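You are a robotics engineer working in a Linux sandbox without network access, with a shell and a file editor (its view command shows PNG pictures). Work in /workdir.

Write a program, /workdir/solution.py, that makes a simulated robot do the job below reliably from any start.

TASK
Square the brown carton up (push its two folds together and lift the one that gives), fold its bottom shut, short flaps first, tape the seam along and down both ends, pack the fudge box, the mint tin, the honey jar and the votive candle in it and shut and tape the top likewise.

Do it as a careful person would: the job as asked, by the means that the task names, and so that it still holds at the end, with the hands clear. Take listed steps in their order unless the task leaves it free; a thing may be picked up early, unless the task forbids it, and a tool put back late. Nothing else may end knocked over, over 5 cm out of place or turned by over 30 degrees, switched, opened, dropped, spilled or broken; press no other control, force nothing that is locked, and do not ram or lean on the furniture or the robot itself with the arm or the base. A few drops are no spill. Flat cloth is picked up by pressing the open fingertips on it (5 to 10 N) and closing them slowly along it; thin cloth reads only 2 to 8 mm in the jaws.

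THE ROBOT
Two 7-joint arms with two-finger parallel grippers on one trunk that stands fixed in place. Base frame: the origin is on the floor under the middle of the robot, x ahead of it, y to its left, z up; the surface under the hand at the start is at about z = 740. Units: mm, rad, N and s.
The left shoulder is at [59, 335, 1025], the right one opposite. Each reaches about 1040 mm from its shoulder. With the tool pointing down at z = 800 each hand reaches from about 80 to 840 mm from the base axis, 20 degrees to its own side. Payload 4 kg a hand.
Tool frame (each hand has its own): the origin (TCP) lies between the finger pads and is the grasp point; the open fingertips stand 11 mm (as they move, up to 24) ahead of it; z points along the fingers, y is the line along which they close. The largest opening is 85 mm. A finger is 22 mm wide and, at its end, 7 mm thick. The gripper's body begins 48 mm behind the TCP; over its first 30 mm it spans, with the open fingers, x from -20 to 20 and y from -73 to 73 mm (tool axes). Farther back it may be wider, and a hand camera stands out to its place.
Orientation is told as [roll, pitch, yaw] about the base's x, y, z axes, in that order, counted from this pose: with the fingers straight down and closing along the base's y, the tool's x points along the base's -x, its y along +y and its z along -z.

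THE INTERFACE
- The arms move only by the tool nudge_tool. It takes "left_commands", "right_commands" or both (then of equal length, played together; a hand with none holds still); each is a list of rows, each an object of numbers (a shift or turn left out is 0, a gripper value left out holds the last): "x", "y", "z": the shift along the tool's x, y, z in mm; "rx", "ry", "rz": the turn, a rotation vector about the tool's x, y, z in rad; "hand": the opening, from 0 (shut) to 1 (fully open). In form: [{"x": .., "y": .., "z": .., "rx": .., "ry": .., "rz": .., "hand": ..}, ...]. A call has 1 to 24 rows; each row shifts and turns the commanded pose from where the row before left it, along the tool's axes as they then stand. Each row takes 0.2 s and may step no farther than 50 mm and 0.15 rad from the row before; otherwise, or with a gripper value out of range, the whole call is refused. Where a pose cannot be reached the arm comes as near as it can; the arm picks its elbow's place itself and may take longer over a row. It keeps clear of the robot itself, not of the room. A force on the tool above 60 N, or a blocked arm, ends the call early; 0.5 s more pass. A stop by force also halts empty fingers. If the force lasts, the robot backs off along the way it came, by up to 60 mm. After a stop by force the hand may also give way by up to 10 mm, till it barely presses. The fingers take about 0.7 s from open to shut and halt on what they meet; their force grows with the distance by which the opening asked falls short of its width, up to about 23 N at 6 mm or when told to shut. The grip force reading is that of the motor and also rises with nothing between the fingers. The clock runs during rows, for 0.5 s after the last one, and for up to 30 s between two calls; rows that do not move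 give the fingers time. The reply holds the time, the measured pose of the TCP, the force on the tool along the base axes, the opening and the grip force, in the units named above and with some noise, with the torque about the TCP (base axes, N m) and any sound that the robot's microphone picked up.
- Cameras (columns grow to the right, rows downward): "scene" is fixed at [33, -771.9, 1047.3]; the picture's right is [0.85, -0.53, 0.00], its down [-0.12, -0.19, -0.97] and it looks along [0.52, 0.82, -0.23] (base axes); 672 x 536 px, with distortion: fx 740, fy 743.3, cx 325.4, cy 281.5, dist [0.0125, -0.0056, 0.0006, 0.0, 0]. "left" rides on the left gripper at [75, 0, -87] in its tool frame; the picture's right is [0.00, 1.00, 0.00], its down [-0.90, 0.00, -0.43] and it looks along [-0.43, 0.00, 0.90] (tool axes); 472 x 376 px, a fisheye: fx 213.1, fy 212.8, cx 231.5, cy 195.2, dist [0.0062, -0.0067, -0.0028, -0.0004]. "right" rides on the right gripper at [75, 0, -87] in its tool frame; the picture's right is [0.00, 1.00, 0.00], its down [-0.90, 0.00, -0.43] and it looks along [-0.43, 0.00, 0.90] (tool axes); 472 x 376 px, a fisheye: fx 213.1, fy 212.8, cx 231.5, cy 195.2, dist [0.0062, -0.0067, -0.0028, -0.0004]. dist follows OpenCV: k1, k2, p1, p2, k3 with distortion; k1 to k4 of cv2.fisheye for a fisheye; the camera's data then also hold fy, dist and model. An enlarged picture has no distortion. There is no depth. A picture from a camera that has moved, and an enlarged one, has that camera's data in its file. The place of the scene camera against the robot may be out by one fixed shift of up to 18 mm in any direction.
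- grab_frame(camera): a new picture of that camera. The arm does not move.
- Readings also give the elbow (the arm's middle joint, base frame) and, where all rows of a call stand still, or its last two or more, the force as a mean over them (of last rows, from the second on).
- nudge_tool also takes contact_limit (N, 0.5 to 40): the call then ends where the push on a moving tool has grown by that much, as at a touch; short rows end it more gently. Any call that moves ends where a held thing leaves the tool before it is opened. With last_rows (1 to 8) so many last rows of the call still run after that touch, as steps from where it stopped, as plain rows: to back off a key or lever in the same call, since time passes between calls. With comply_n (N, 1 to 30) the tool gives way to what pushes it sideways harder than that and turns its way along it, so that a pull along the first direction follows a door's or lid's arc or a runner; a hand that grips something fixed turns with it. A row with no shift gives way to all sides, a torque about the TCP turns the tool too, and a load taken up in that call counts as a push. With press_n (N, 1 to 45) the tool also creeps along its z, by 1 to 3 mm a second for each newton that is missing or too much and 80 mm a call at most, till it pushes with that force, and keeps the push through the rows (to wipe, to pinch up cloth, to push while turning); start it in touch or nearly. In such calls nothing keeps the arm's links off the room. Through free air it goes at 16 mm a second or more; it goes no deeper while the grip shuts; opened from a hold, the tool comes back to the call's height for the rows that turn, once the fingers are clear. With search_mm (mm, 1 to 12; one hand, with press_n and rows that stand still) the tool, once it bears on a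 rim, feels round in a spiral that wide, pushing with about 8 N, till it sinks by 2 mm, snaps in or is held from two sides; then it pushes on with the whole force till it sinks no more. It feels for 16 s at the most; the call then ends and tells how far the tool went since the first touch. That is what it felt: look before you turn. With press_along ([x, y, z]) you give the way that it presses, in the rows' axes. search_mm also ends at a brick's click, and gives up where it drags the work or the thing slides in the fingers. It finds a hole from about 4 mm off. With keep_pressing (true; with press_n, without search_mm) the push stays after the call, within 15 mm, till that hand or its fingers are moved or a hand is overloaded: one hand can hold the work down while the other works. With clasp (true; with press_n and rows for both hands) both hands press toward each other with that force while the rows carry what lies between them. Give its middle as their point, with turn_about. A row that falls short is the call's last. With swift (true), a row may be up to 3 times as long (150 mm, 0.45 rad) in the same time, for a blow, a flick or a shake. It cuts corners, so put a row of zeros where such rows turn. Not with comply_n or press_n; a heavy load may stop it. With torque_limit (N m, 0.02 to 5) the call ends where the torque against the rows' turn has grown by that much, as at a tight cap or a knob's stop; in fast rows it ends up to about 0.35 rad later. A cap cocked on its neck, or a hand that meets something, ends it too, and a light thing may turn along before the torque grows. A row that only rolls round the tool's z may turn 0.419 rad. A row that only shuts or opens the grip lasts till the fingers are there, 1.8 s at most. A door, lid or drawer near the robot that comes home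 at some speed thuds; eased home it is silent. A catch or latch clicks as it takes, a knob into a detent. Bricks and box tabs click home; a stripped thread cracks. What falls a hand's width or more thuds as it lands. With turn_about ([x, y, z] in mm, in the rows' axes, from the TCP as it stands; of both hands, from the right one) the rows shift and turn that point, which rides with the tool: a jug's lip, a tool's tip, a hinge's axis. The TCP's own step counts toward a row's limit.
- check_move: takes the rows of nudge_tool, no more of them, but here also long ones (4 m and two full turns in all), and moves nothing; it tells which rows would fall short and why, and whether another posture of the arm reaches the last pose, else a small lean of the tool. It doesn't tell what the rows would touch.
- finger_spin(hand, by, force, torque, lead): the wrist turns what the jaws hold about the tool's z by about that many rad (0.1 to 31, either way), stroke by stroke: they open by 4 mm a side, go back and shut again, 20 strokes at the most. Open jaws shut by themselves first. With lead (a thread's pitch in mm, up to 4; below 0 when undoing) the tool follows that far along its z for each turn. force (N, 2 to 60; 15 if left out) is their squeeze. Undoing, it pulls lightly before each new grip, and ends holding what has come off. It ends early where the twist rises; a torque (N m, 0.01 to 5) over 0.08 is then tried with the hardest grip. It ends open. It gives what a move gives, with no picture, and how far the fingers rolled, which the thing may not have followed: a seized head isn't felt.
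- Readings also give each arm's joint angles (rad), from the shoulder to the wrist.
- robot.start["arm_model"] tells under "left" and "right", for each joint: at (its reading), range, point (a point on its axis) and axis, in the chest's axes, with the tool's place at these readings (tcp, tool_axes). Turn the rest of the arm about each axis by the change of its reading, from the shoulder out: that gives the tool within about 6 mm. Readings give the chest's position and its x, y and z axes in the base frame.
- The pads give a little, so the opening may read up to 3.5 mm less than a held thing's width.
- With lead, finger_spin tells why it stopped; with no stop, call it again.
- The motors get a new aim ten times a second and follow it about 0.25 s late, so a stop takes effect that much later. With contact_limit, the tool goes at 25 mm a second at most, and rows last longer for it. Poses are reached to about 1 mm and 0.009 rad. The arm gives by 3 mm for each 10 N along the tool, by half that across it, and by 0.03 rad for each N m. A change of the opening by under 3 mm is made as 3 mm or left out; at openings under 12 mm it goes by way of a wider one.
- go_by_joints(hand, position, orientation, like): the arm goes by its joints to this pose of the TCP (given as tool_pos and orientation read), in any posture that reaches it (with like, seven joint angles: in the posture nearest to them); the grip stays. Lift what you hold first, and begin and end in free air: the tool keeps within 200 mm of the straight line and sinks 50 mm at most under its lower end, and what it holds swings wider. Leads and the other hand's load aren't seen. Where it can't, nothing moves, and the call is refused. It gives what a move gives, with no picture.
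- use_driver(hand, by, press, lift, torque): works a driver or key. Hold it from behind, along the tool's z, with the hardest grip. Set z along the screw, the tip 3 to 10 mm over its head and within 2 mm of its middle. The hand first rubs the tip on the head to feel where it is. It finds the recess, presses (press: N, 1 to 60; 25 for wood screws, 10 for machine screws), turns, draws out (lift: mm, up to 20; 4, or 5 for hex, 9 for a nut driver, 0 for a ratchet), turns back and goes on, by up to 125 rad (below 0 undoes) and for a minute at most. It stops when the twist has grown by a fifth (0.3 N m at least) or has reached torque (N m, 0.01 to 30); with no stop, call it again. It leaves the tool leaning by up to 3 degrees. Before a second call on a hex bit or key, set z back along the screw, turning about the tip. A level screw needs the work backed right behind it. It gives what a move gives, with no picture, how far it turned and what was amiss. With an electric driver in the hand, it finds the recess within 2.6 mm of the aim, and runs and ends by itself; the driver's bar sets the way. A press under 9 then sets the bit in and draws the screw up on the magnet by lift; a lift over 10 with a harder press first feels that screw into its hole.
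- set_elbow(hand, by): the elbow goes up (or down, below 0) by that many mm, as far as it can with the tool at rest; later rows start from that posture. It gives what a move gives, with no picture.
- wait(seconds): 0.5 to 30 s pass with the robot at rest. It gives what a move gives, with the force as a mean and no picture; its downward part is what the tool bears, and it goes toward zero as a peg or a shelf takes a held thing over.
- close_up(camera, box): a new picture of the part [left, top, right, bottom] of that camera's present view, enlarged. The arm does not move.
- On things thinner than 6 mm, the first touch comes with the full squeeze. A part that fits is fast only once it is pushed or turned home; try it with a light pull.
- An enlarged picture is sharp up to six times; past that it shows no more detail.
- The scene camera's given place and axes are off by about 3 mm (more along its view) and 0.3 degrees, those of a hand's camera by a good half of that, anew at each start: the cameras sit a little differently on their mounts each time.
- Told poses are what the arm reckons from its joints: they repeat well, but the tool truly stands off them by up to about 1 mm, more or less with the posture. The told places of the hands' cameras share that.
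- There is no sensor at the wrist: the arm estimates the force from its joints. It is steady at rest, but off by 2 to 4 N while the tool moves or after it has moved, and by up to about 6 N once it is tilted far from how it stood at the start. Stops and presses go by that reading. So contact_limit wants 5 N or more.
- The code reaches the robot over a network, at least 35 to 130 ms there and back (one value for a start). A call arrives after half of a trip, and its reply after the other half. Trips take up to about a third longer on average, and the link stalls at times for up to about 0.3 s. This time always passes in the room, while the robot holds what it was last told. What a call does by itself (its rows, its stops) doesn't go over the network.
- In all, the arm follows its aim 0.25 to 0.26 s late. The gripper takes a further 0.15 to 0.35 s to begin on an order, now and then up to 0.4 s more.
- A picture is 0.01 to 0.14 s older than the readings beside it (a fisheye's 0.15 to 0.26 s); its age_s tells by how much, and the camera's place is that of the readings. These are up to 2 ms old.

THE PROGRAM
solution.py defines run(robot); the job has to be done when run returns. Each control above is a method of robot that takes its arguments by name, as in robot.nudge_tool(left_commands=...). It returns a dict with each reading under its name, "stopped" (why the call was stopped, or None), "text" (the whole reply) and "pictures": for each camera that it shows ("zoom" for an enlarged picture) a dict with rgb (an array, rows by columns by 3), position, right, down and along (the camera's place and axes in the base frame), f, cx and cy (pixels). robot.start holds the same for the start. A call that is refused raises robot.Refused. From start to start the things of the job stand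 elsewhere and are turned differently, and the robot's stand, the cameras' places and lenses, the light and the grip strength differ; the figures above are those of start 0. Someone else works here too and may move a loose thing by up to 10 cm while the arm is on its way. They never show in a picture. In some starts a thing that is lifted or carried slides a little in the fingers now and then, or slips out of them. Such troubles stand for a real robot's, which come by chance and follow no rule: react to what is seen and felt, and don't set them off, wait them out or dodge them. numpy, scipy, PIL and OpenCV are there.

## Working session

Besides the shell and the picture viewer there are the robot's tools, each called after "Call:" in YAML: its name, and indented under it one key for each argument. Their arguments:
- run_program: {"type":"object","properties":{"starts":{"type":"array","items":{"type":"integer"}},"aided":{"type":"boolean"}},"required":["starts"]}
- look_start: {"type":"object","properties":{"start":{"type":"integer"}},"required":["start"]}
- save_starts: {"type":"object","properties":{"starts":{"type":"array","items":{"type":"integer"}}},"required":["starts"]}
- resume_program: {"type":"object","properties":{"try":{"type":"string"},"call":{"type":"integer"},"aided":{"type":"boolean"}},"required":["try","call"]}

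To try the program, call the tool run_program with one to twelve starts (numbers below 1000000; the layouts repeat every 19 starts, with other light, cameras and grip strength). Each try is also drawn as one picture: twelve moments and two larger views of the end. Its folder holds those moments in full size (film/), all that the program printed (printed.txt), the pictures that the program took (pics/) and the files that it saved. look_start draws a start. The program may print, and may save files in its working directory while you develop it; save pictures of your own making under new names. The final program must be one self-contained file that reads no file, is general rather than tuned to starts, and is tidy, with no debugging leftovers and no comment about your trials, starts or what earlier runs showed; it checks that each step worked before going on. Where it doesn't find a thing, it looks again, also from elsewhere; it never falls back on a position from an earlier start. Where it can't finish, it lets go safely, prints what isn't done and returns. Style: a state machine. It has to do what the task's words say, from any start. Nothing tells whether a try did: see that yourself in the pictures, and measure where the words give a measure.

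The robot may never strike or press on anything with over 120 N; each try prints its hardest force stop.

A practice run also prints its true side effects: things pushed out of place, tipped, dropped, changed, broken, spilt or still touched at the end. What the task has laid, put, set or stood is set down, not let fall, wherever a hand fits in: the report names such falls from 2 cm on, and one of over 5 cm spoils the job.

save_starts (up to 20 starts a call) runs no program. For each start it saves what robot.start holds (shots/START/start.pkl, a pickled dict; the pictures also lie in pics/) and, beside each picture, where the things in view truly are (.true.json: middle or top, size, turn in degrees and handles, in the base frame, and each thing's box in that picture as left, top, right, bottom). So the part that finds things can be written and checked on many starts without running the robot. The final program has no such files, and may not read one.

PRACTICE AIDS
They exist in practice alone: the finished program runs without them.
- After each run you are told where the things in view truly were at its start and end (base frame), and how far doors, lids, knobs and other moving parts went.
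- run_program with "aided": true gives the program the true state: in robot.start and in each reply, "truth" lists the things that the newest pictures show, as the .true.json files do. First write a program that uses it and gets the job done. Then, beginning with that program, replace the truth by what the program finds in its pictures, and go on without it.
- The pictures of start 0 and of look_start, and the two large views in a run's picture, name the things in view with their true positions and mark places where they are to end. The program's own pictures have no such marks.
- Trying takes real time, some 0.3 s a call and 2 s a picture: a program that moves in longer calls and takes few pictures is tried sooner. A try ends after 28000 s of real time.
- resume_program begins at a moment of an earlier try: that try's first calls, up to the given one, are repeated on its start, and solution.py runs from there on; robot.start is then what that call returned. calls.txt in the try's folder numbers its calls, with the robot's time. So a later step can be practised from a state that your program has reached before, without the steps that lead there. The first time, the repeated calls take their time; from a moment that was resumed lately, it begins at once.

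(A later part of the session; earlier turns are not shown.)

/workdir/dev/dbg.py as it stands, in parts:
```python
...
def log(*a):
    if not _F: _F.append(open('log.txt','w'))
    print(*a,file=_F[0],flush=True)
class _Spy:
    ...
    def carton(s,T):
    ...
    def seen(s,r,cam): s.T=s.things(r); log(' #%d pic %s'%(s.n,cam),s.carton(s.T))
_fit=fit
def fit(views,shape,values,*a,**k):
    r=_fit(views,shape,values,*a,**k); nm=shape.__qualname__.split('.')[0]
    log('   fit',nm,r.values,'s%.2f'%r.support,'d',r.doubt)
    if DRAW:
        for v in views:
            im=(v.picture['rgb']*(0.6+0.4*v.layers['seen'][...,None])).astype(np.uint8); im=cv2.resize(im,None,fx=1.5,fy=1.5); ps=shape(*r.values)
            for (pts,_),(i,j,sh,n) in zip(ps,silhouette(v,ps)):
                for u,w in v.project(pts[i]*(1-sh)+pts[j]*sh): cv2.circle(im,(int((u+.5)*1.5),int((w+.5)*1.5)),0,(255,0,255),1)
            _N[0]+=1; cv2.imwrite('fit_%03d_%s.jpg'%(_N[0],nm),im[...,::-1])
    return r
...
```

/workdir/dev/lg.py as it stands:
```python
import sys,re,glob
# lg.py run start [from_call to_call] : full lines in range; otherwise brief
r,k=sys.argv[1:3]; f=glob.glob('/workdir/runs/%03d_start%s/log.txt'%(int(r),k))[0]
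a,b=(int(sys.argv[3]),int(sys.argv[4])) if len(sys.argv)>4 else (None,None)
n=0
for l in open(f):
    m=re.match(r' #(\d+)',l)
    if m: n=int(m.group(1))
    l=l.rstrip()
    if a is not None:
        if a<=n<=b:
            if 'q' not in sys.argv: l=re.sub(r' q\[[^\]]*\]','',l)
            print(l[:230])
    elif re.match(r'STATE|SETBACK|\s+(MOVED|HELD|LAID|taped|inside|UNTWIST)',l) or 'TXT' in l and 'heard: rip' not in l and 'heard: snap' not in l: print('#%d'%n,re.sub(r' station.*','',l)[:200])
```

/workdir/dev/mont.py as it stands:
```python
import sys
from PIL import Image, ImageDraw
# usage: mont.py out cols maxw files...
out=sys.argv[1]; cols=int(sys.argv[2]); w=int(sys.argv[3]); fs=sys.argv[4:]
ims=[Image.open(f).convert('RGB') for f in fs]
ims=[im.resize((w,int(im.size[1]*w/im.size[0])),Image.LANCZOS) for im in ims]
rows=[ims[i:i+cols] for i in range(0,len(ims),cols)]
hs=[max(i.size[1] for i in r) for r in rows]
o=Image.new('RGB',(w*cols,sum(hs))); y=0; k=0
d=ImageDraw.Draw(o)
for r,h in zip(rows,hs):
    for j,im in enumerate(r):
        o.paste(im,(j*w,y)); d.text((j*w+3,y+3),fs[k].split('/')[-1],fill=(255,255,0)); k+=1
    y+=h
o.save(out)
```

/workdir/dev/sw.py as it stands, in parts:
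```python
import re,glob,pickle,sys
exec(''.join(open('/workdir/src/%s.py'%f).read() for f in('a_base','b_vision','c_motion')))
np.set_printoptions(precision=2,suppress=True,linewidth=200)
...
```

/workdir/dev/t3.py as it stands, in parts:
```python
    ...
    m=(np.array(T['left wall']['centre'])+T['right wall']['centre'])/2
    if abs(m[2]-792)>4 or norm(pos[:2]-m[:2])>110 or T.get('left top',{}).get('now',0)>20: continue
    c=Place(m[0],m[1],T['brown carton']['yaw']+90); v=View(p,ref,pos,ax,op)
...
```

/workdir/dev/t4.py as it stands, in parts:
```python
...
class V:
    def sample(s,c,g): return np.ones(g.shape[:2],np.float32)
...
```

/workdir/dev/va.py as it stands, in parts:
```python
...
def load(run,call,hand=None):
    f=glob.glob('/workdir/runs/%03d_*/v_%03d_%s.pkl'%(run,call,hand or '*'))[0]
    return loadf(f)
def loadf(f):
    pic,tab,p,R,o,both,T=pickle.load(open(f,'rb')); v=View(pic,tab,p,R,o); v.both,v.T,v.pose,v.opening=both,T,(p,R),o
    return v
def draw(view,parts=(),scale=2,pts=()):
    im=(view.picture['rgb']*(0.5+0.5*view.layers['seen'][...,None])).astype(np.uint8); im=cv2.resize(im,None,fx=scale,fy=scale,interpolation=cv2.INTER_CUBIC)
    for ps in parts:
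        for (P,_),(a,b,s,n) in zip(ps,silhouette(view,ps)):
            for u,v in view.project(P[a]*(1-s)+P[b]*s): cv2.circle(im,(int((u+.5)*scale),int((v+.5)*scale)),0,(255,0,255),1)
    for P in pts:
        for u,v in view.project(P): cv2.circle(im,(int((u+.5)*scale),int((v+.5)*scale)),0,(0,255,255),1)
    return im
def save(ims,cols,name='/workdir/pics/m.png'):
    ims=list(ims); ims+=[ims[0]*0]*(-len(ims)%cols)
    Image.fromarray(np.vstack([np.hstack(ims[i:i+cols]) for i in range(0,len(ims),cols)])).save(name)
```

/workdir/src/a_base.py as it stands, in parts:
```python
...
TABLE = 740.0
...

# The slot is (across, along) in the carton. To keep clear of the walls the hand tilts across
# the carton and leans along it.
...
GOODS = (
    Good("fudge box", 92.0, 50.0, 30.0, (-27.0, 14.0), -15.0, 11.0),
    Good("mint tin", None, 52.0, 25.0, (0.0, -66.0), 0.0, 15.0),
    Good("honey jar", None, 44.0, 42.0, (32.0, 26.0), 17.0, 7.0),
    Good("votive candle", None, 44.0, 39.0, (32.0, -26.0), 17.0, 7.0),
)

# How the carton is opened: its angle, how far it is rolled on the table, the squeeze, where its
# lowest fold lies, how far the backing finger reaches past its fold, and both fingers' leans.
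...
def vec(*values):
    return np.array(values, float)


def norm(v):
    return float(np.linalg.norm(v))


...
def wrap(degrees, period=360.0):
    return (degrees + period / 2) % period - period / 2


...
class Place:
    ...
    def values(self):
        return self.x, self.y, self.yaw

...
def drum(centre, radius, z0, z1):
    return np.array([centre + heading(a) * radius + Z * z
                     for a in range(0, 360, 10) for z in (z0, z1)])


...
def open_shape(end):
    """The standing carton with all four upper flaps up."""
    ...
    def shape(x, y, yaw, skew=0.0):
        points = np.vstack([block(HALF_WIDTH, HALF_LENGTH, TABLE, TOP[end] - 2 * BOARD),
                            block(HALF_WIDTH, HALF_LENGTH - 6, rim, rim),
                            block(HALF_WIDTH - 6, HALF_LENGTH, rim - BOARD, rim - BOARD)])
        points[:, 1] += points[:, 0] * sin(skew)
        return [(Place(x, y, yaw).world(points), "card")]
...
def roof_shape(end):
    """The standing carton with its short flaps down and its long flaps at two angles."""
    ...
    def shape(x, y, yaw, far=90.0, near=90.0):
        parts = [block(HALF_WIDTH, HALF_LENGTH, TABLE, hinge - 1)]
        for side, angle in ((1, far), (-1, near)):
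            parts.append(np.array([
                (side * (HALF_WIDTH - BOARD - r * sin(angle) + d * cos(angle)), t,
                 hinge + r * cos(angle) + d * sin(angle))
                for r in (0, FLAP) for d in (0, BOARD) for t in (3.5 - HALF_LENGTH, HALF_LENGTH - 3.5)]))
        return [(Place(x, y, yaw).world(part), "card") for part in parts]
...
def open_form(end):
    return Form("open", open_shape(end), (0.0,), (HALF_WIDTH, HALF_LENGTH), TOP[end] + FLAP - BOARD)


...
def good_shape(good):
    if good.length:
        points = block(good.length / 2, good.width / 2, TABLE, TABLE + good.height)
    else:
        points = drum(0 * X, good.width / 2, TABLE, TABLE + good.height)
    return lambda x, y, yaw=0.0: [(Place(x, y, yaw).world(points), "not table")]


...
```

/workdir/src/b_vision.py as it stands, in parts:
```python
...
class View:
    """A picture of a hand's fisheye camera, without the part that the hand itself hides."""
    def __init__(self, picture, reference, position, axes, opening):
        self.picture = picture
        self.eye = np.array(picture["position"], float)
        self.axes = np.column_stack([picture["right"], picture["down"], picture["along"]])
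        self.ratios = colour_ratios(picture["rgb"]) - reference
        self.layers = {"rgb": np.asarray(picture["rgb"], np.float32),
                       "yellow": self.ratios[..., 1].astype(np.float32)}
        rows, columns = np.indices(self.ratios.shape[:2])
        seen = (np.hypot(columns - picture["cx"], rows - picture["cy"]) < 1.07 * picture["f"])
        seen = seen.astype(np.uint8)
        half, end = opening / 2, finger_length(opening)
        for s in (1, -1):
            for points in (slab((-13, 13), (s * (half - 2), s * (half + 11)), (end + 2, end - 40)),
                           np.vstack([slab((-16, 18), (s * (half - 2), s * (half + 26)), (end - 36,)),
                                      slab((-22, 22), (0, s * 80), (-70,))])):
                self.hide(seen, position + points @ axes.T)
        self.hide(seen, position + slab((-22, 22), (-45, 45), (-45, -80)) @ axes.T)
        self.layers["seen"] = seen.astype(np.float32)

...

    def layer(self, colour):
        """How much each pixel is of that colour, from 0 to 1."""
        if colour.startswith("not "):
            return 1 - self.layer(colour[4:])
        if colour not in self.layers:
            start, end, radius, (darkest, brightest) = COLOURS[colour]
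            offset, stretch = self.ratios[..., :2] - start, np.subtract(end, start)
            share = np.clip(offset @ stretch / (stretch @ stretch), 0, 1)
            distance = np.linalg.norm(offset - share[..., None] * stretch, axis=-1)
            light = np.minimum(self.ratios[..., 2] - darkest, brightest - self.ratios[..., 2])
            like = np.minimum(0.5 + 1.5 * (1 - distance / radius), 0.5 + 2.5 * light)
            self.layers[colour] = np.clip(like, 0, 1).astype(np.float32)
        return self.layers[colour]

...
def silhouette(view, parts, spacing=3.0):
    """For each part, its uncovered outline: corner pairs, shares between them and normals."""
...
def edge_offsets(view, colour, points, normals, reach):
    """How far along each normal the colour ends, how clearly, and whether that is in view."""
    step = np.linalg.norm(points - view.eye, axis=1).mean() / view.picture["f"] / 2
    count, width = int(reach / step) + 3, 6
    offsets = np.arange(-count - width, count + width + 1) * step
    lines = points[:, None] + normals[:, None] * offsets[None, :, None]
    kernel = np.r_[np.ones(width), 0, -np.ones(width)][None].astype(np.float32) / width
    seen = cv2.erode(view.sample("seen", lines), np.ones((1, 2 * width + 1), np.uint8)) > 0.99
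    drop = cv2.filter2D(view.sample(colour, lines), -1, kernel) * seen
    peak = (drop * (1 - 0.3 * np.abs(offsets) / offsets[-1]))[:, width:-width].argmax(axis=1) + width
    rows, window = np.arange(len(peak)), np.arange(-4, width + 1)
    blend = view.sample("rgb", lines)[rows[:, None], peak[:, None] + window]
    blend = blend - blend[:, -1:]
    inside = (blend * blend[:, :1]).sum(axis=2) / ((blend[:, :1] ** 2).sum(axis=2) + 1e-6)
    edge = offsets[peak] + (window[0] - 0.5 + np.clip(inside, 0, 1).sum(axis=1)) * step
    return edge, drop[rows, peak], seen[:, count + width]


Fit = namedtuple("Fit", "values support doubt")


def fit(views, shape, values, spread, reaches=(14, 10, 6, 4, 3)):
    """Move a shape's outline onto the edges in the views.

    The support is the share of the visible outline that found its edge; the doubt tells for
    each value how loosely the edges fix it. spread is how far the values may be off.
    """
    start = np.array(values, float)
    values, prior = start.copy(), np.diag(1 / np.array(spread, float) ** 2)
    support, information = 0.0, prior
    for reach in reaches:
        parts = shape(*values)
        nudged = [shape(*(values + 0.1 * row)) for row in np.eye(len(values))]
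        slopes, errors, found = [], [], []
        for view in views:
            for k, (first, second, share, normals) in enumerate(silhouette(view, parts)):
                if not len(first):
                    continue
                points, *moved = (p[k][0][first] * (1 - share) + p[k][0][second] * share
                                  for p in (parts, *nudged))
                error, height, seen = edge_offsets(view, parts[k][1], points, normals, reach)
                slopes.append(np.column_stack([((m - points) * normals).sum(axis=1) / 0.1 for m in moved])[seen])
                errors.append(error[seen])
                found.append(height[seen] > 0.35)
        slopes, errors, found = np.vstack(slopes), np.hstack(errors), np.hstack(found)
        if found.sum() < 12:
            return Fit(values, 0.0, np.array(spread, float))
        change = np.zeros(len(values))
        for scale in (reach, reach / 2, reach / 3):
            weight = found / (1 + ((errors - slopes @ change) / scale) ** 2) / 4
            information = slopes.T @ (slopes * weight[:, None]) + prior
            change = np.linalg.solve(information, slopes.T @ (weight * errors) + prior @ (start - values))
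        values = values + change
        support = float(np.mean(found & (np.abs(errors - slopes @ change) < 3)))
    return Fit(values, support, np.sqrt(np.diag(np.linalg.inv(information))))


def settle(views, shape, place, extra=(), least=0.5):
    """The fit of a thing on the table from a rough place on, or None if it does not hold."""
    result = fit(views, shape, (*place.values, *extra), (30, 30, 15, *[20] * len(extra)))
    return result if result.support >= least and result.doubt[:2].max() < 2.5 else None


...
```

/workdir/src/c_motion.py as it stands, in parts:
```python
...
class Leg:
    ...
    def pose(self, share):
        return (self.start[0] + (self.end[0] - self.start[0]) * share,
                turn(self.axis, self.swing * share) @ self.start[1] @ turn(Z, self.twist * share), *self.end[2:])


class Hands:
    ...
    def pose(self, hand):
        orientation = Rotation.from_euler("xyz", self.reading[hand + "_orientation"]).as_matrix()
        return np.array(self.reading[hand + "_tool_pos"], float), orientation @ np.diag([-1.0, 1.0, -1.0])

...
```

```bash
cd /workdir; python3 dev/mont.py pics/m.png 3 600 runs/052_start13/fit_04[567]_good_shape.jpg runs/052_start4/fit_0{55,57,59}_open_shape.jpg; ls runs/052_start17/fit_*good* | sed -n '5,8p'
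```

```text
runs/052_start17/fit_036_good_shape.jpg
runs/052_start17/fit_037_good_shape.jpg
runs/052_start17/fit_038_good_shape.jpg
runs/052_start17/fit_039_good_shape.jpg
```

View /workdir/pics/m.png

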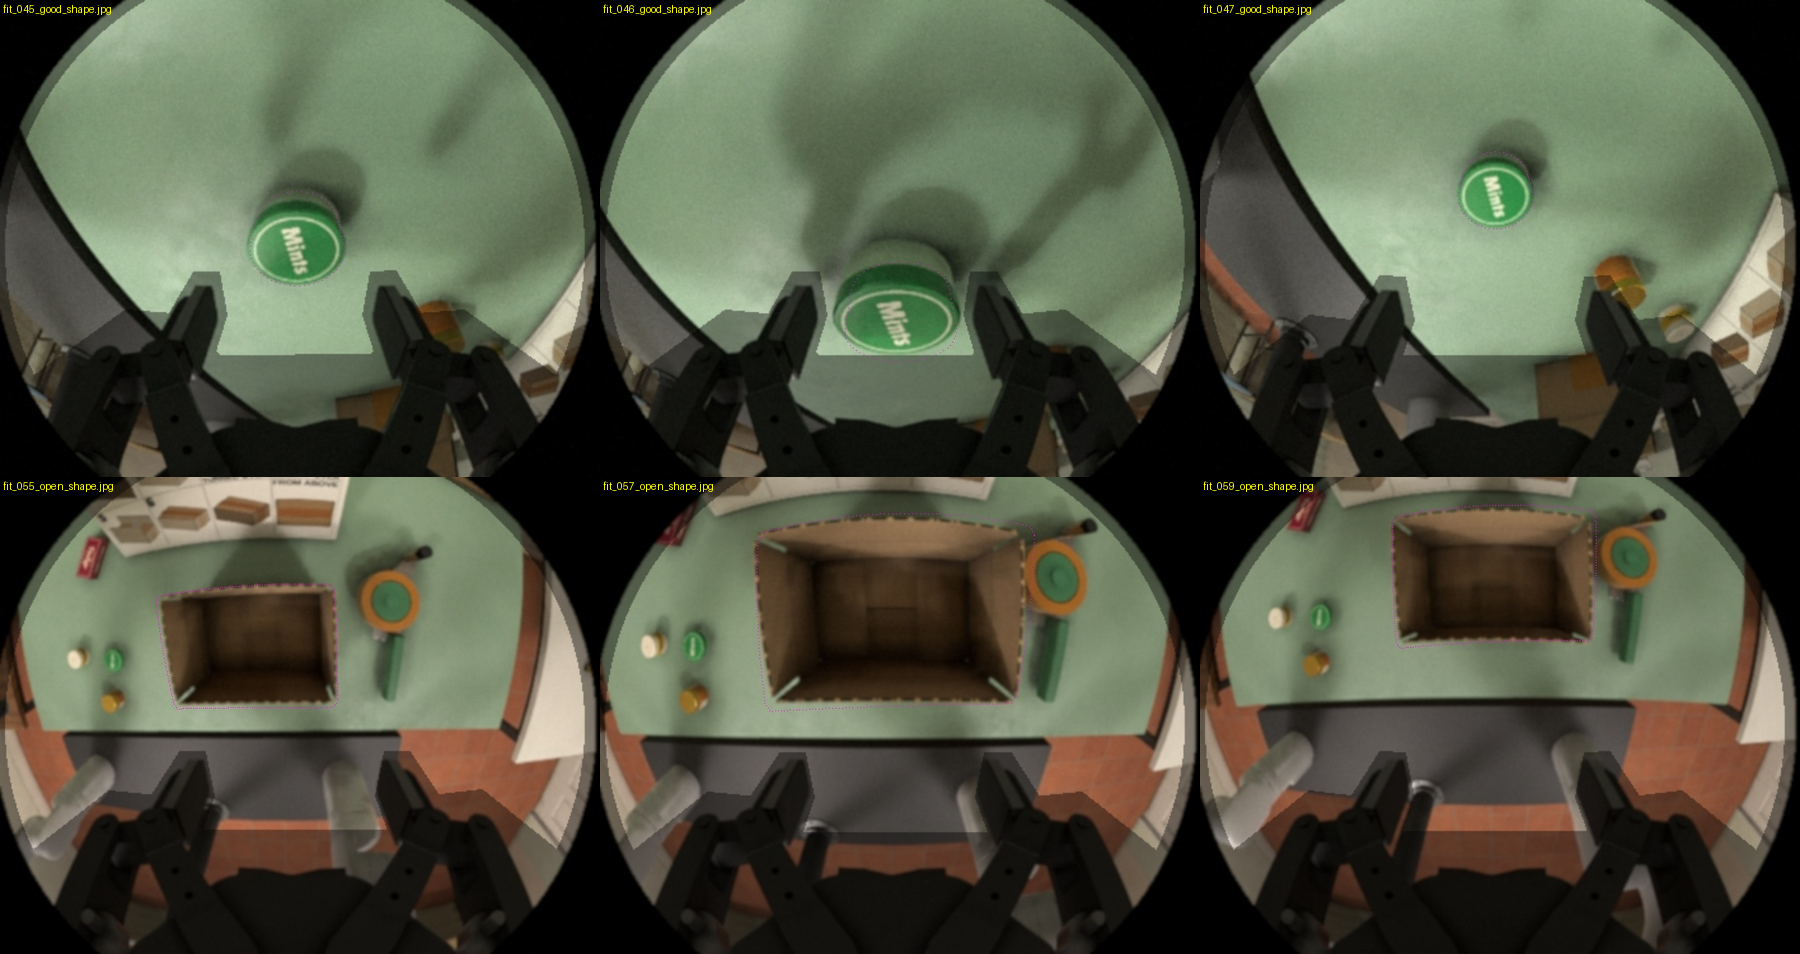

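```bash
cd /workdir; cat dev/va.py | head -40; ls runs/052_start4/v_* | tail -4; grep -E "pic right" runs/052_start4/log.txt | tail -1; cd dev; python3 - <<'E'
from va import *
import glob
f=sorted(glob.glob('/workdir/runs/052_start4/v_*'))[-3]
p,ref,pos,ax,op,_,T=pickle.load(open(f,'rb')); v=View(p,ref,pos,ax,op); print(ref)
im=np.hstack([p['rgb'],np.dstack([v.layer('card')*255]*3).astype(np.uint8),np.dstack([v.layer('not table')*255]*3).astype(np.uint8)])
cv2.imwrite('/workdir/pics/m.png',cv2.resize(im[:230,:,::-1],None,fx=1.3,fy=1.3))
for name,(r,c) in dict(far=(45,230),left=(110,140),near=(168,230),right=(110,320),floor=(110,230)).items(): print(name,v.ratios[r-2:r+3,c-2:c+3].mean((0,1)))
E
```

```text
# offline helpers: load saved views
import sys,pickle,glob
exec(open('/workdir/src/a_base.py').read()+open('/workdir/src/b_vision.py').read())
from PIL import Image
np.set_printoptions(precision=2,suppress=True,linewidth=200)
def load(run,call,hand=None):
    f=glob.glob('/workdir/runs/%03d_*/v_%03d_%s.pkl'%(run,call,hand or '*'))[0]
    return loadf(f)
def loadf(f):
    pic,tab,p,R,o,both,T=pickle.load(open(f,'rb')); v=View(pic,tab,p,R,o); v.both,v.T,v.pose,v.opening=both,T,(p,R),o
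    return v
def draw(view,parts=(),scale=2,pts=()):
    im=(view.picture['rgb']*(0.5+0.5*view.layers['seen'][...,None])).astype(np.uint8); im=cv2.resize(im,None,fx=scale,fy=scale,interpolation=cv2.INTER_CUBIC)
    for ps in parts:
        for (P,_),(a,b,s,n) in zip(ps,silhouette(view,ps)):
            for u,v in view.project(P[a]*(1-s)+P[b]*s): cv2.circle(im,(int((u+.5)*scale),int((v+.5)*scale)),0,(255,0,255),1)
    for P in pts:
        for u,v in view.project(P): cv2.circle(im,(int((u+.5)*scale),int((v+.5)*scale)),0,(0,255,255),1)
    return im
def save(ims,cols,name='/workdir/pics/m.png'):
    ims=list(ims); ims+=[ims[0]*0]*(-len(ims)%cols)
    Image.fromarray(np.vstack([np.hstack(ims[i:i+cols]) for i in range(0,len(ims),cols)])).save(name)
runs/052_start4/v_193_right.pkl
runs/052_start4/v_199_right.pkl
runs/052_start4/v_202_right.pkl
runs/052_start4/v_205_right.pkl
 #205 pic right C(389 -160 792) y0 t90 bt=1 rw=87
[-0.12  0.24  4.99]
far [ 0.36  0.1  -0.27]
left [ 0.4   0.19 -0.78]
near [ 0.44  0.29 -1.13]
right [ 0.39  0.13 -0.51]
floor [ 0.47  0.36 -1.34]
```

View /workdir/pics/m.png

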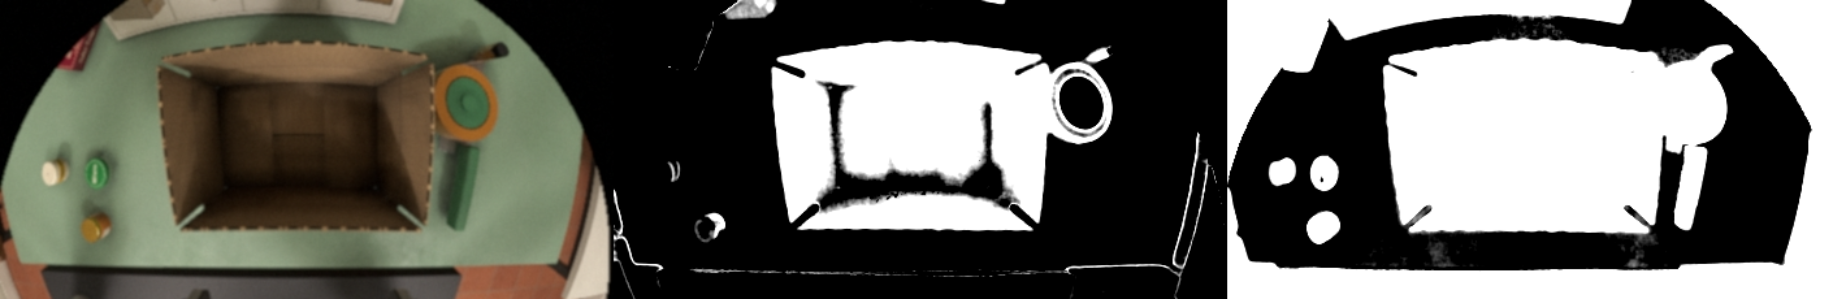

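```bash
cd /workdir; grep -h "fit open" runs/052_start*/log.txt | sed -E 's/.*s([01]\.[0-9]+).*/\1/' | sort | uniq -c | awk '{printf "%s:%s ",$2,$1}'; echo; grep "fit open" runs/052_start4/log.txt | head -4; cd dev; python3 - <<'E'
from va import *
v=loadf('/workdir/runs/052_start4/v_205_right.pkl'); print({k:v.picture[k] for k in v.picture if k!='rgb'})
f=open_form('top'); parts=f.shape(389,-160,0,2.6); (i,j,sh,n),=silhouette(v,parts); P=parts[0][0]; pts=P[i]*(1-sh)+P[j]*sh
e,h,s=edge_offsets(v,'card',pts,n,10)
for k in range(0,len(e),12): print(pts[k].round(),e[k].round(1),h[k].round(2),end=' | ')
print(v.pose, v.T['front top'],v.T['left top'])
save([draw(v,[parts],4)[100:800,450:1400]],1)
E
```

```text
0.21:1 0.22:2 0.33:2 0.34:1 0.37:2 0.38:2 0.40:1 0.41:4 0.42:7 0.43:2 0.44:1 0.45:1 0.46:1 0.60:2 0.65:1 0.67:1 0.68:2 0.69:1 0.70:1 0.73:3 0.75:2 0.76:3 0.77:2 0.78:2 0.79:3 0.80:3 0.81:2 0.82:1 0.83:5 0.84:2 0.85:4 0.86:1 0.87:3 0.88:2 0.90:3 0.91:6 0.92:4 0.93:3 0.94:8 0.95:5 0.96:2 0.97:12 0.98:2 
   fit open_shape [ 389.3 -163.4    0.2   -1.3] s0.70 d [0.4 0.4 0.4 0.8]
   fit open_shape [ 392.1 -160.6    0.8   -1. ] s0.67 d [0.3 0.2 0.2 0.2]
   fit open_shape [ 386.9 -161.2    1.4   -2.3] s0.37 d [0.6 0.6 0.4 0.9]
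   fit open_shape [ 386.4 -161.2    1.1   -2.3] s0.34 d [0.6 0.6 0.5 0.9]
{'position': array([ 439.2, -218.9, 1249.4]), 'right': array([ 0., -1.,  0.]), 'down': array([-0.91,  0.  ,  0.43]), 'along': array([-0.43, -0.  , -0.91]), 'f': 213.1, 'cx': 231.5, 'cy': 195.2, 'fy': 212.8, 'dist': array([ 0.01, -0.01, -0.  , -0.  ]), 'model': 'fisheye', 'age_s': 0.229}
[ 316. -276.  915.] -12.0 0.0 | [ 310. -243.  918.] -3.0 0.92 | [ 310. -207.  918.] -3.0 0.92 | [ 310. -171.  918.] -3.4 0.91 | [ 310. -135.  918.] -3.7 0.91 | [310. -99. 918.] -4.5 0.91 | [310. -63. 918.] -3.5 0.16 | [337. -49. 914.] -2.3 0.9 | [373. -47. 914.] -2.7 0.95 | [409. -46. 914.] -3.2 0.91 | [445. -44. 914.] -3.3 0.97 | [468. -59. 918.] -10.3 0.8 | [468. -95. 918.] -3.5 0.92 | [ 468. -131.  918.] -4.4 0.96 | [ 468. -167.  918.] -3.9 0.95 | [ 468. -203.  918.] -3.8 0.9 | [ 468. -239.  918.] -4.5 0.95 | [ 460. -270.  914.] -11.7 0.89 | [ 424. -272.  914.] -2.5 0.95 | [ 388. -274.  914.] -3.8 0.92 | [ 352. -275.  914.] -5.7 0.93 | (array([ 364.8, -218.9, 1161.5]), array([[ 1., -0.,  0.],
       [-0., -1., -0.],
       [ 0.,  0., -1.]])) {'name': 'brown carton front top flap', 'centre': [465.0, -157.0, 881.0], 'handles': [[465.0, -157.0, 911.0]], 'moves': 'turns', 'axis': [0.0, -1.0, 0.0], 'pivot': [466.0, -157.0, 843.0], 'now': 0.5, 'shut_open': [90.0, 0.0]} {'name': 'brown carton left top flap', 'centre': [389.0, -48.0, 877.0], 'handles': [[389.0, -48.0, 907.0]], 'moves': 'turns', 'axis': [1.0, 0.04, 0.0], 'pivot': [389.0, -48.0, 839.0], 'now': 0.0, 'shut_open': [90.0, 0.0]}
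```

View /workdir/pics/m.png

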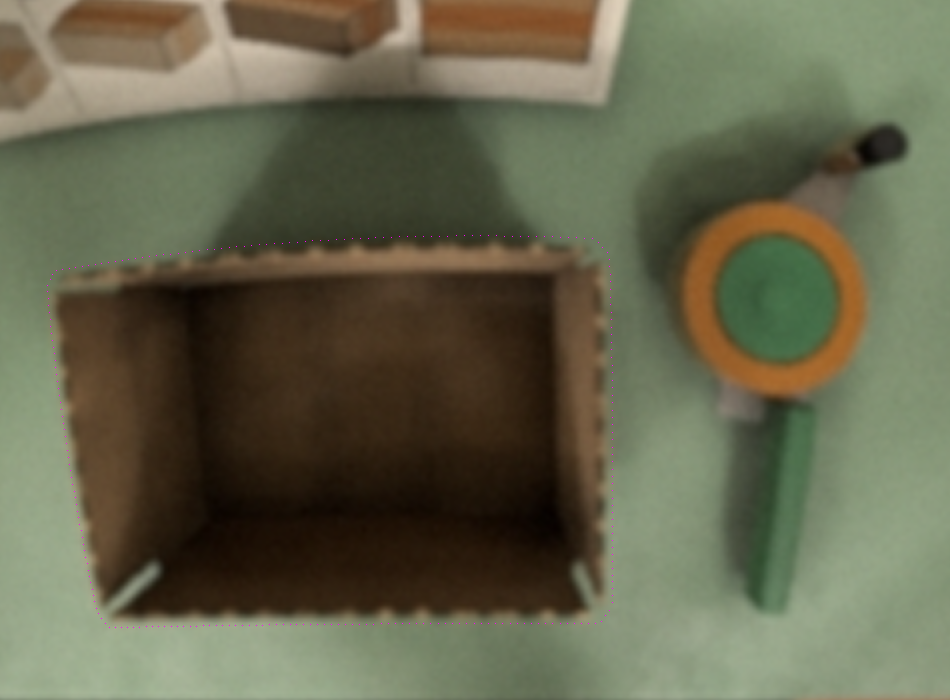

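```bash
cd /workdir/dev; cat > ev.py <<'E'
from va import *
import re,os
from collections import defaultdict
from multiprocessing import Pool
def cases(runs):
    C=[]
    for d in sorted(sum((glob.glob('/workdir/runs/%03d_*'%r) for r in runs),[])):
        pics=[];prev=False;state=end=None;k=0;seen=set()
        for l in open(d+'/log.txt'):
            m=re.match(r' #(\d+) pic (\w+)',l)
            if m: pics=(pics if prev else [])+[(int(m.group(1)),m.group(2))]
            prev=bool(m)
            if l.startswith('STATE'): state,end=l.split()[1:3]
            m=re.match(r'\s+fit (\w+) \[([^\]]*)\] s([\d.]+)',l)
            if m and state!='survey' and pics and pics[-1][0] not in seen:
                seen.add(pics[-1][0])
                fs=[d+'/v_%03d_%s.pkl'%(pics[-1][0],h) for _,h in pics]
                if all(map(os.path.exists,fs)): C.append((fs,m.group(1),end,np.array(m.group(2).split(),float)))
    return C
def truth(V,name,vals):
    T=V[-1].T or {}
    if name=='good_shape':
        g=min((g for g in GOODS if g.name in T),key=lambda g:norm(np.array(T[g.name]['centre'][:2])-vals[:2]),default=None)
        return (g,vec(*T[g.name]['centre'][:2],T[g.name]['yaw'])) if g and norm(np.array(T[g.name]['centre'][:2])-vals[:2])<25 else (None,None)
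    if name=='gun_shape': return (None,vec(*T['green tape gun']['centre'][:2],T['green tape gun']['yaw'])) if 'green tape gun' in T else (None,None)
    if name!='held_gun_shape' and 'left wall' in T and 'right wall' in T and 'brown carton' in T:
        m=(np.array(T['left wall']['centre'])+T['right wall']['centre'])/2; return None,vec(m[0],m[1],T['brown carton']['yaw']+90)
    return None,None
def one(c):
    fs,name,end,vals=c; V=[loadf(f) for f in fs]; g,t=truth(V,name,vals)
    if t is None: return None
    sh={'flat_shape':flat_shape,'tube_shape':tube_shape,'open_shape':open_shape(end),'roof_shape':roof_shape(end),'gun_shape':gun_shape}.get(name) or good_shape(g)
    ex={'tube_shape':(157,),'open_shape':(0,),'roof_shape':tuple(vals[3:])}.get(name,())
    rg=np.random.default_rng(len(fs[0])+int(vals[0])); s=t+rg.normal(size=3)*(3,3,1); s[2]=wrap(s[2],180) if name!='gun_shape' else s[2]
    r=fit(V,sh,(*s,*ex),(30,30,15,*[20]*len(ex)))
    key=name[:-6]+('2' if len(V)>1 else '')
    if g: key=g.name[:5]+' %d'%(round((V[0].pose[0][2]-770)/50))
    if name=='gun_shape': key+=' %d'%(round((V[0].pose[0][2]-776)/60))
    return key,norm(r.values[:2]-t[:2]),0 if g and not g.length else abs(wrap(r.values[2]-t[2],180)),r.support,fs[-1][14:],r.values
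if __name__=='__main__':
    C=cases([int(a) for a in sys.argv[1].split(',')])
    if len(sys.argv)>2: C=[c for c in C if re.match(sys.argv[2],c[1])]
    R=[r for r in Pool(os.cpu_count()).map(one,C) if r]; D=defaultdict(list)
    for r in R: D[r[0]].append(r)
    for k in sorted(D):
        a=np.array([r[1:4] for r in D[k]]); w=max(D[k],key=lambda r:r[1]); u=min(D[k],key=lambda r:r[3])
        print('%-8s n%3d err %.1f/%.1f yaw %.1f/%.1f sup %.2f/%.2f/%.2f'%(k,len(a),np.median(a[:,0]),a[:,0].max(),np.median(a[:,1]),a[:,1].max(),np.median(a[:,2]),np.percentile(a[:,2],10),a[:,2].min()),w[4][:-4],u[4][:-4])
E
nproc; time OMP_NUM_THREADS=1 python3 ev.py 52
```

```text
2
flat     n  3 err 23.0/36.7 yaw 0.4/9.6 sup 0.24/0.10/0.07 052_start1/v_045_right 052_start1/v_045_right
flat2    n 24 err 2.7/6.1 yaw 0.6/3.4 sup 0.71/0.56/0.51 052_start14/v_008_right 052_start13/v_013_right
fudge 0  n 10 err 1.5/2.8 yaw 0.3/0.6 sup 0.99/0.95/0.92 052_start17/v_165_right 052_start3/v_177_left
fudge 1  n 10 err 1.7/2.9 yaw 0.3/0.4 sup 0.99/0.97/0.95 052_start17/v_162_right 052_start12/v_150_left
fudge 2  n 16 err 2.0/3.3 yaw 0.3/0.7 sup 1.00/0.97/0.84 052_start17/v_159_right 052_start3/v_166_left
gun 0    n 16 err 1.9/3.9 yaw 0.2/0.6 sup 0.92/0.90/0.88 052_start12/v_341_right 052_start12/v_370_right
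gun 1    n 16 err 2.8/14.0 yaw 0.6/3.1 sup 0.84/0.80/0.75 052_start12/v_367_right 052_start12/v_367_right
gun 3    n 17 err 3.5/5.4 yaw 1.1/1.4 sup 0.67/0.65/0.57 052_start14/v_070_right 052_start12/v_364_right
honey 0  n  4 err 1.7/2.5 yaw 0.0/0.0 sup 0.99/0.92/0.90 052_start12/v_269_right 052_start9/v_213_left
honey 1  n  4 err 1.5/3.0 yaw 0.0/0.0 sup 0.99/0.97/0.96 052_start12/v_266_right 052_start3/v_250_left
honey 2  n  4 err 1.5/3.2 yaw 0.0/0.0 sup 1.00/1.00/1.00 052_start12/v_263_right 052_start12/v_263_right
mint  0  n 34 err 12.7/15.8 yaw 0.0/0.0 sup 0.70/0.51/0.47 052_start3/v_215_left 052_start2/v_194_right
mint  1  n 34 err 1.9/5.4 yaw 0.0/0.0 sup 0.75/0.72/0.66 052_start13/v_194_right 052_start9/v_172_left
mint  2  n 34 err 1.4/3.6 yaw 0.0/0.0 sup 0.80/0.75/0.63 052_start12/v_239_right 052_start17/v_183_left
open     n 83 err 2.5/25.1 yaw 0.4/2.4 sup 0.91/0.42/0.37 052_start3/v_235_left 052_start4/v_154_right
open2    n 15 err 1.7/2.4 yaw 0.6/2.5 sup 0.76/0.64/0.59 052_start17/v_048_right 052_start9/v_257_right
roof     n 50 err 2.1/4.9 yaw 0.3/1.3 sup 0.84/0.74/0.66 052_start4/v_055_right 052_start4/v_058_right
roof2    n 17 err 1.3/3.7 yaw 0.5/2.3 sup 0.80/0.67/0.66 052_start12/v_325_right 052_start12/v_325_right
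tube     n 26 err 5.4/8.6 yaw 0.2/1.1 sup 0.89/0.81/0.81 052_start4/v_033_right 052_start13/v_027_right
tube2    n 13 err 3.7/6.6 yaw 0.7/2.3 sup 0.69/0.61/0.58 052_start2/v_026_right 052_start4/v_026_right
votiv 0  n  4 err 1.4/2.9 yaw 0.0/0.0 sup 0.97/0.91/0.89 052_start12/v_294_right 052_start9/v_237_left
votiv 1  n  4 err 1.4/3.6 yaw 0.0/0.0 sup 1.00/0.96/0.94 052_start12/v_291_right 052_start3/v_274_left
votiv 2  n  4 err 1.5/3.8 yaw 0.0/0.0 sup 0.99/0.96/0.96 052_start12/v_288_right 052_start3/v_271_left
real	0m8.627s
user	0m14.739s
sys	0m1.799s
```

```bash
cd /workdir; cat > dev/ed.py <<'E'
import re
A,B,C,D=('/workdir/src/%s.py'%n for n in('a_base','b_vision','c_motion','d_job'))
def sub(f,a,b,n=1):
    s=open(f).read(); assert s.count(a)>=1,(f,a[:60]); assert n==0 or s.count(a)==n,(s.count(a),a[:60]); open(f,'w').write(s.replace(a,b))
def between(f,a,b,new):
    s=open(f).read(); i=s.index(a); j=s.index(b,i); open(f,'w').write(s[:i]+new+s[j:])
E
cd dev; python3 - <<'E'
from ed import *
between(A,"# The slot is (across","# How the carton is opened",'''# Up to the height that is shiny, a good mirrors the table. The slot is (across, along) in the
# carton. To keep clear of the walls the hand tilts across the carton and leans along it.
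Good = namedtuple("Good", "name length width height shiny slot tilt lean")
GOODS = (
    Good("fudge box", 92.0, 50.0, 30.0, 0.0, (-27.0, 14.0), -15.0, 11.0),
    Good("mint tin", None, 52.0, 25.0, 15.0, (0.0, -66.0), 0.0, 15.0),
    Good("honey jar", None, 44.0, 42.0, 0.0, (32.0, 26.0), 17.0, 7.0),
    Good("votive candle", None, 44.0, 39.0, 0.0, (32.0, -26.0), 17.0, 7.0),
)

''')
sub(A,"points = drum(0 * X, good.width / 2, TABLE, TABLE + good.height)","points = drum(0 * X, good.width / 2, TABLE + good.shiny, TABLE + good.height)")
sub(B,'''self.layers = {"rgb": np.asarray(picture["rgb"], np.float32),''','''self.layers = {"light": (np.asarray(picture["rgb"], np.float32) / 255) ** 2.2,''')
sub(B,'view.sample("rgb", lines)','view.sample("light", lines)')
sub(B,"** 2).sum(axis=2) + 1e-6)","** 2).sum(axis=2) + 1e-12)")
E
OMP_NUM_THREADS=1 python3 ev.py 52 | cut -c1-66 | pr -2 -t -w 140
```

```text
flat	 n  3 err 19.7/33.3 yaw 0.2/10.4 sup 0.24/0.11/0.08 052_st    mint  1  n 34 err 1.8/3.2 yaw 0.0/0.0 sup 0.95/0.90/0.84 052_start
flat2	 n 24 err 2.8/5.8 yaw 0.6/3.4 sup 0.70/0.54/0.46 052_start    mint  2  n 34 err 2.2/3.5 yaw 0.0/0.0 sup 0.93/0.85/0.69 052_start
fudge 0	 n 10 err 1.6/2.8 yaw 0.2/0.5 sup 0.99/0.96/0.94 052_start    open     n 83 err 2.5/25.0 yaw 0.4/2.4 sup 0.91/0.44/0.40 052_star
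fudge 1	 n 10 err 1.8/2.9 yaw 0.2/0.5 sup 0.99/0.97/0.95 052_start    open2    n 15 err 1.4/2.5 yaw 0.6/2.5 sup 0.76/0.63/0.59 052_start
fudge 2	 n 16 err 2.1/3.4 yaw 0.3/0.7 sup 1.00/0.98/0.84 052_start    roof     n 50 err 2.2/4.4 yaw 0.3/1.3 sup 0.84/0.74/0.66 052_start
gun 0	 n 16 err 1.9/3.9 yaw 0.2/0.7 sup 0.92/0.90/0.88 052_start    roof2    n 17 err 1.2/4.2 yaw 0.5/2.0 sup 0.84/0.68/0.66 052_start
gun 1	 n 16 err 2.9/13.5 yaw 0.5/3.1 sup 0.84/0.79/0.77 052_star    tube     n 26 err 5.3/8.2 yaw 0.2/1.1 sup 0.89/0.82/0.81 052_start
gun 3	 n 17 err 3.5/6.2 yaw 1.2/1.5 sup 0.67/0.65/0.59 052_start    tube2    n 13 err 3.5/6.5 yaw 0.8/2.1 sup 0.68/0.61/0.57 052_start
honey 0	 n  4 err 2.0/2.5 yaw 0.0/0.0 sup 1.00/0.99/0.98 052_start    votiv 0  n  4 err 1.3/2.9 yaw 0.0/0.0 sup 0.96/0.92/0.90 052_start
honey 1	 n  4 err 1.4/3.0 yaw 0.0/0.0 sup 0.98/0.97/0.97 052_start    votiv 1  n  4 err 1.4/3.5 yaw 0.0/0.0 sup 1.00/0.96/0.94 052_start
honey 2	 n  4 err 1.5/3.3 yaw 0.0/0.0 sup 1.00/1.00/1.00 052_start    votiv 2  n  4 err 1.4/3.8 yaw 0.0/0.0 sup 0.99/0.97/0.96 052_start
mint  0	 n 34 err 1.8/4.3 yaw 0.0/0.0 sup 0.98/0.92/0.84 052_start
```

```bash
cd /workdir/dev; python3 - <<'E'
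from ed import *
sub(B,'''self.layers = {"light": (np.asarray(picture["rgb"], np.float32) / 255) ** 2.2,''','''self.layers = {"rgb": np.asarray(picture["rgb"], np.float32),''')
sub(B,'view.sample("light", lines)','view.sample("rgb", lines)')
sub(B,"** 2).sum(axis=2) + 1e-12)","** 2).sum(axis=2) + 1e-6)")
between(B,"def fit(","def settle(",'''def fit(views, shape, values, spread, reaches=(14, 10, 6, 4, 3)):
    """Move a shape's outline onto the edges in the views; spread is how far the values may be off.

    Blur makes an outline swell or shrink all round, which is one more unknown. The support is
    the share of the visible outline that found its edge; the doubt tells for each value how
    loosely the edges fix it.
    """
    start = np.array(values, float)
    values, prior = start.copy(), np.diag(1 / np.array([*spread, SWELL]) ** 2)
    for reach in reaches:
        parts = shape(*values)
        nudged = [shape(*(values + 0.1 * row)) for row in np.eye(len(values))]
        slopes, errors, found = [np.empty((0, len(prior)))], [[]], [np.empty(0, bool)]
        for view in views:
            for k, (first, second, share, normals) in enumerate(silhouette(view, parts)):
                if not len(first):
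                    continue
                points, *moved = (p[k][0][first] * (1 - share) + p[k][0][second] * share
                                  for p in (parts, *nudged))
                error, height, seen = edge_offsets(view, parts[k][1], points, normals, reach)
                columns = [((m - points) * normals).sum(axis=1) / 0.1 for m in moved]
                slopes.append(np.column_stack([*columns, view.pixel_size(points)])[seen])
                errors.append(error[seen])
                found.append(height[seen] > 0.35)
        slopes, errors, found = np.vstack(slopes), np.hstack(errors), np.hstack(found)
        if found.sum() < 12:
            return Fit(values, 0.0, np.array(spread, float))
        change = np.zeros(len(prior))
        for scale in (reach, reach / 2, reach / 3):
            weight = found / (1 + ((errors - slopes @ change) / scale) ** 2) / 4
            information = slopes.T @ (slopes * weight[:, None]) + prior
            change = np.linalg.solve(information, slopes.T @ (weight * errors) + prior @ [*(start - values), 0])
        values = values + change[:-1]
    support = float(np.mean(found & (np.abs(errors - slopes @ change) < 3)))
    return Fit(values, support, np.sqrt(np.diag(np.linalg.inv(information)))[:-1])


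''')
sub(B,'''Fit = namedtuple("Fit", "values support doubt")
''','''Fit = namedtuple("Fit", "values support doubt")
SWELL = 0.5
''')
sub(B,'''    step = np.linalg.norm(points - view.eye, axis=1).mean() / view.picture["f"] / 2
''','''    step = view.pixel_size(points).mean() / 2
''')
sub(B,'''    def layer(self''','''    def pixel_size(self, points):
        return np.linalg.norm(points - self.eye, axis=1) / self.picture["f"]

    def layer(self''')
E
OMP_NUM_THREADS=1 python3 ev.py 52 | cut -c1-95; cd ..; python3 dev/lg.py 52 3 225 242 | cut -c1-150
```

```text
flat     n  3 err 20.5/28.8 yaw 0.2/0.4 sup 0.24/0.24/0.23 052_start1/v_055_right 052_start1/v_
flat2    n 24 err 3.0/6.4 yaw 0.4/3.3 sup 0.74/0.63/0.50 052_start14/v_008_right 052_start13/v_
fudge 0  n 10 err 1.5/3.0 yaw 0.2/0.5 sup 0.99/0.95/0.93 052_start17/v_165_right 052_start3/v_1
fudge 1  n 10 err 1.7/3.1 yaw 0.3/0.5 sup 1.00/0.99/0.95 052_start12/v_150_left 052_start12/v_1
fudge 2  n 16 err 2.1/3.2 yaw 0.4/0.7 sup 1.00/0.99/0.89 052_start17/v_159_right 052_start3/v_1
gun 0    n 16 err 1.8/3.9 yaw 0.2/0.7 sup 0.92/0.90/0.88 052_start12/v_341_right 052_start12/v_
gun 1    n 16 err 3.0/13.0 yaw 0.5/3.1 sup 0.83/0.79/0.71 052_start12/v_367_right 052_start12/v
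gun 3    n 17 err 3.5/11.3 yaw 1.2/1.5 sup 0.67/0.65/0.60 052_start12/v_364_right 052_start12/v
honey 0  n  4 err 2.1/2.7 yaw 0.0/0.0 sup 0.99/0.97/0.97 052_start9/v_213_left 052_start9/v_213
honey 1  n  4 err 1.6/3.0 yaw 0.0/0.0 sup 0.99/0.98/0.97 052_start12/v_266_right 052_start12/v_
honey 2  n  4 err 1.5/3.2 yaw 0.0/0.0 sup 1.00/1.00/1.00 052_start12/v_263_right 052_start12/v_
mint  0  n 34 err 1.8/3.8 yaw 0.0/0.0 sup 0.98/0.92/0.85 052_start13/v_211_right 052_start17/v_
mint  1  n 34 err 1.6/3.3 yaw 0.0/0.0 sup 0.95/0.90/0.82 052_start12/v_228_right 052_start17/v_
mint  2  n 34 err 2.1/3.4 yaw 0.0/0.0 sup 0.94/0.86/0.74 052_start12/v_239_right 052_start17/v_
open     n 83 err 2.0/25.8 yaw 0.3/0.8 sup 0.93/0.84/0.73 052_start3/v_235_left 052_start12/v_3
open2    n 15 err 1.4/2.5 yaw 0.7/1.7 sup 0.94/0.84/0.84 052_start17/v_048_right 052_start17/v_
roof     n 50 err 2.1/3.5 yaw 0.3/1.3 sup 0.84/0.79/0.75 052_start12/v_125_right 052_start9/v_1
roof2    n 17 err 1.3/4.6 yaw 0.5/1.5 sup 0.87/0.75/0.60 052_start12/v_325_right 052_start12/v_
tube     n 26 err 5.4/8.6 yaw 0.2/1.1 sup 0.88/0.82/0.80 052_start4/v_033_right 052_start13/v_0
tube2    n 13 err 4.4/6.8 yaw 0.3/1.1 sup 0.77/0.74/0.70 052_start2/v_026_right 052_start9/v_02
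votiv 0  n  4 err 2.1/3.9 yaw 0.0/0.0 sup 0.97/0.94/0.94 052_start9/v_237_left 052_start9/v_237
votiv 1  n  4 err 1.5/3.7 yaw 0.0/0.0 sup 1.00/0.96/0.94 052_start12/v_291_right 052_start3/v_2
votiv 2  n  4 err 1.4/3.9 yaw 0.0/0.0 sup 0.99/0.96/0.96 052_start12/v_288_right 052_start3/v_2
 #226 pic left C(440 -200 792) y-1 t90 bt=1 rw=87
   fit good_shape [380.5 159.2  -9.3] s0.83 d [ 0.5  0.5 11.9]
 #227 t394 pick:1425  L F[0 1 1] e[-1 -0 0] g74 C(440 -200 792) y-1 t90 bt=1 rw=87
 #229 pic left C(440 -200 792) y-1 t90 bt=1 rw=87
   fit good_shape [377.9 160.9 -10.2] s0.77 d [ 0.9  0.9 12. ]
 #230 t397 pick:1430  L F[0 0 1] e[-1 -0 1] g51 C(440 -200 792) y-1 t90 bt=1 rw=87
    HELD mint tin [ 4.4  0.4 12.6] tilt 0
 #232 t400 pick:1435  L F[1 1 -1] e[0 0 0] g51 C(440 -200 792) y-1 t90 bt=1 rw=87
 #233 t404 pack:1482  L F[0 0 -0] e[0 0 1] g51 C(440 -200 792) y-1 t90 bt=1 rw=87
 #235 pic left C(440 -200 792) y-1 t90 bt=1 rw=87
   fit open_shape [ 439.1 -205.6   -2.     1.9] s0.73 d [0.3 1.5 0.4 1.3]
 #236 t406 pack:1485  L F[0 1 -0] e[0 -0 -0] g51 C(440 -200 792) y-1 t90 bt=1 rw=87
 #237 t415 pack:1486  L F[-0 1 3] e[-0 0 2] g51 C(440 -200 792) y-1 t90 bt=1 rw=87
    LAID mint tin None [ 437. -271.  760.] yaw -16.0 tilt 0
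 #238 t416 pack:1490  L F[-0 -0 0] e[-0 0 -0] g60 C(440 -200 792) y-1 t90 bt=1 rw=87
 #240 t419 pack:1491  L F[-0 0 -2] e[-0 0 0] g60 C(440 -200 792) y-1 t90 bt=1 rw=87
 #242 pic left C(440 -200 792) y-1 t90 bt=1 rw=87
   fit open_shape [ 439.2 -205.1   -0.5   -0.5] s0.96 d [0.3 0.6 0.3 1. ]
   inside 0.69
STATE pack top call 242 carton [ 439.2 -205.1   -0.5] station [ 440. -200.    0.]
```

```bash
cd /workdir/dev; python3 - <<'E'
from va import *
ims=[]
import re
L=open('/workdir/runs/052_start3/log.txt').read()
ns=[int(m.group(1)) for m in re.finditer(r'#(\d+) pic left.*\n   fit open',L)][-8:]
print(ns)
for n in (ns[0],ns[2],ns[3],ns[4],ns[6],ns[7]):
    v=loadf('/workdir/runs/052_start3/v_%03d_left.pkl'%n); ims.append(draw(v,[open_shape('top')(440,-200,-1,2.6)],1.2))
save(ims,3)
E
cd ..; grep -B12 "met something" runs/052_start12/log.txt | grep -E "fit|pack|HELD" | cut -c1-150 | head
```

```text
[183, 190, 235, 242, 259, 266, 283, 290]
   fit good_shape [416.3  69.2 -11.6] s0.75 d [ 0.6  0.8 12.5]
    HELD mint tin [ 4.5 -0.  12.7] tilt 0
 #181 t375 pack:1482  R F[2 -0 -2] e[3 1 -0] g52 q[-0.5 0.5 -1.0 1.8 0.7 1.3 0.8] C(438 -259 792) y0 t90 rw=87
   fit open_shape [ 435.  -262.    -0.4    1.1] s0.79 d [ 0.3 15.3  0.3 12.5]
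   fit open_shape [ 435.3 -230.9   -0.6    6.6] s0.79 d [0.4 1.1 0.4 2.4]
 #184 t378 pack:1485  R F[0 1 -1] e[-1 -1 0] g52 q[-0.4 0.5 -1.0 1.8 0.6 1.3 0.8] C(438 -259 792) y0 t90 rw=87
 #185 t386 pack:1486  R F[0 1 1] e[-1 -0 28] g52 q[-0.2 0.8 -0.8 2.0 1.0 0.9 0.4] C(438 -259 792) y0 t90 rw=87 
   fit good_shape [412.4  70.3 -11.3] s0.77 d [ 0.5  0.8 12.7]
    HELD mint tin [ 4.1  0.3 11.8] tilt 0
 #208 t424 pack:1482  R F[-1 1 -1] e[-0 -1 1] g52 q[-0.4 0.5 -1.0 1.8 0.6 1.3 0.8] C(438 -259 792) y0 t90 rw=87
```

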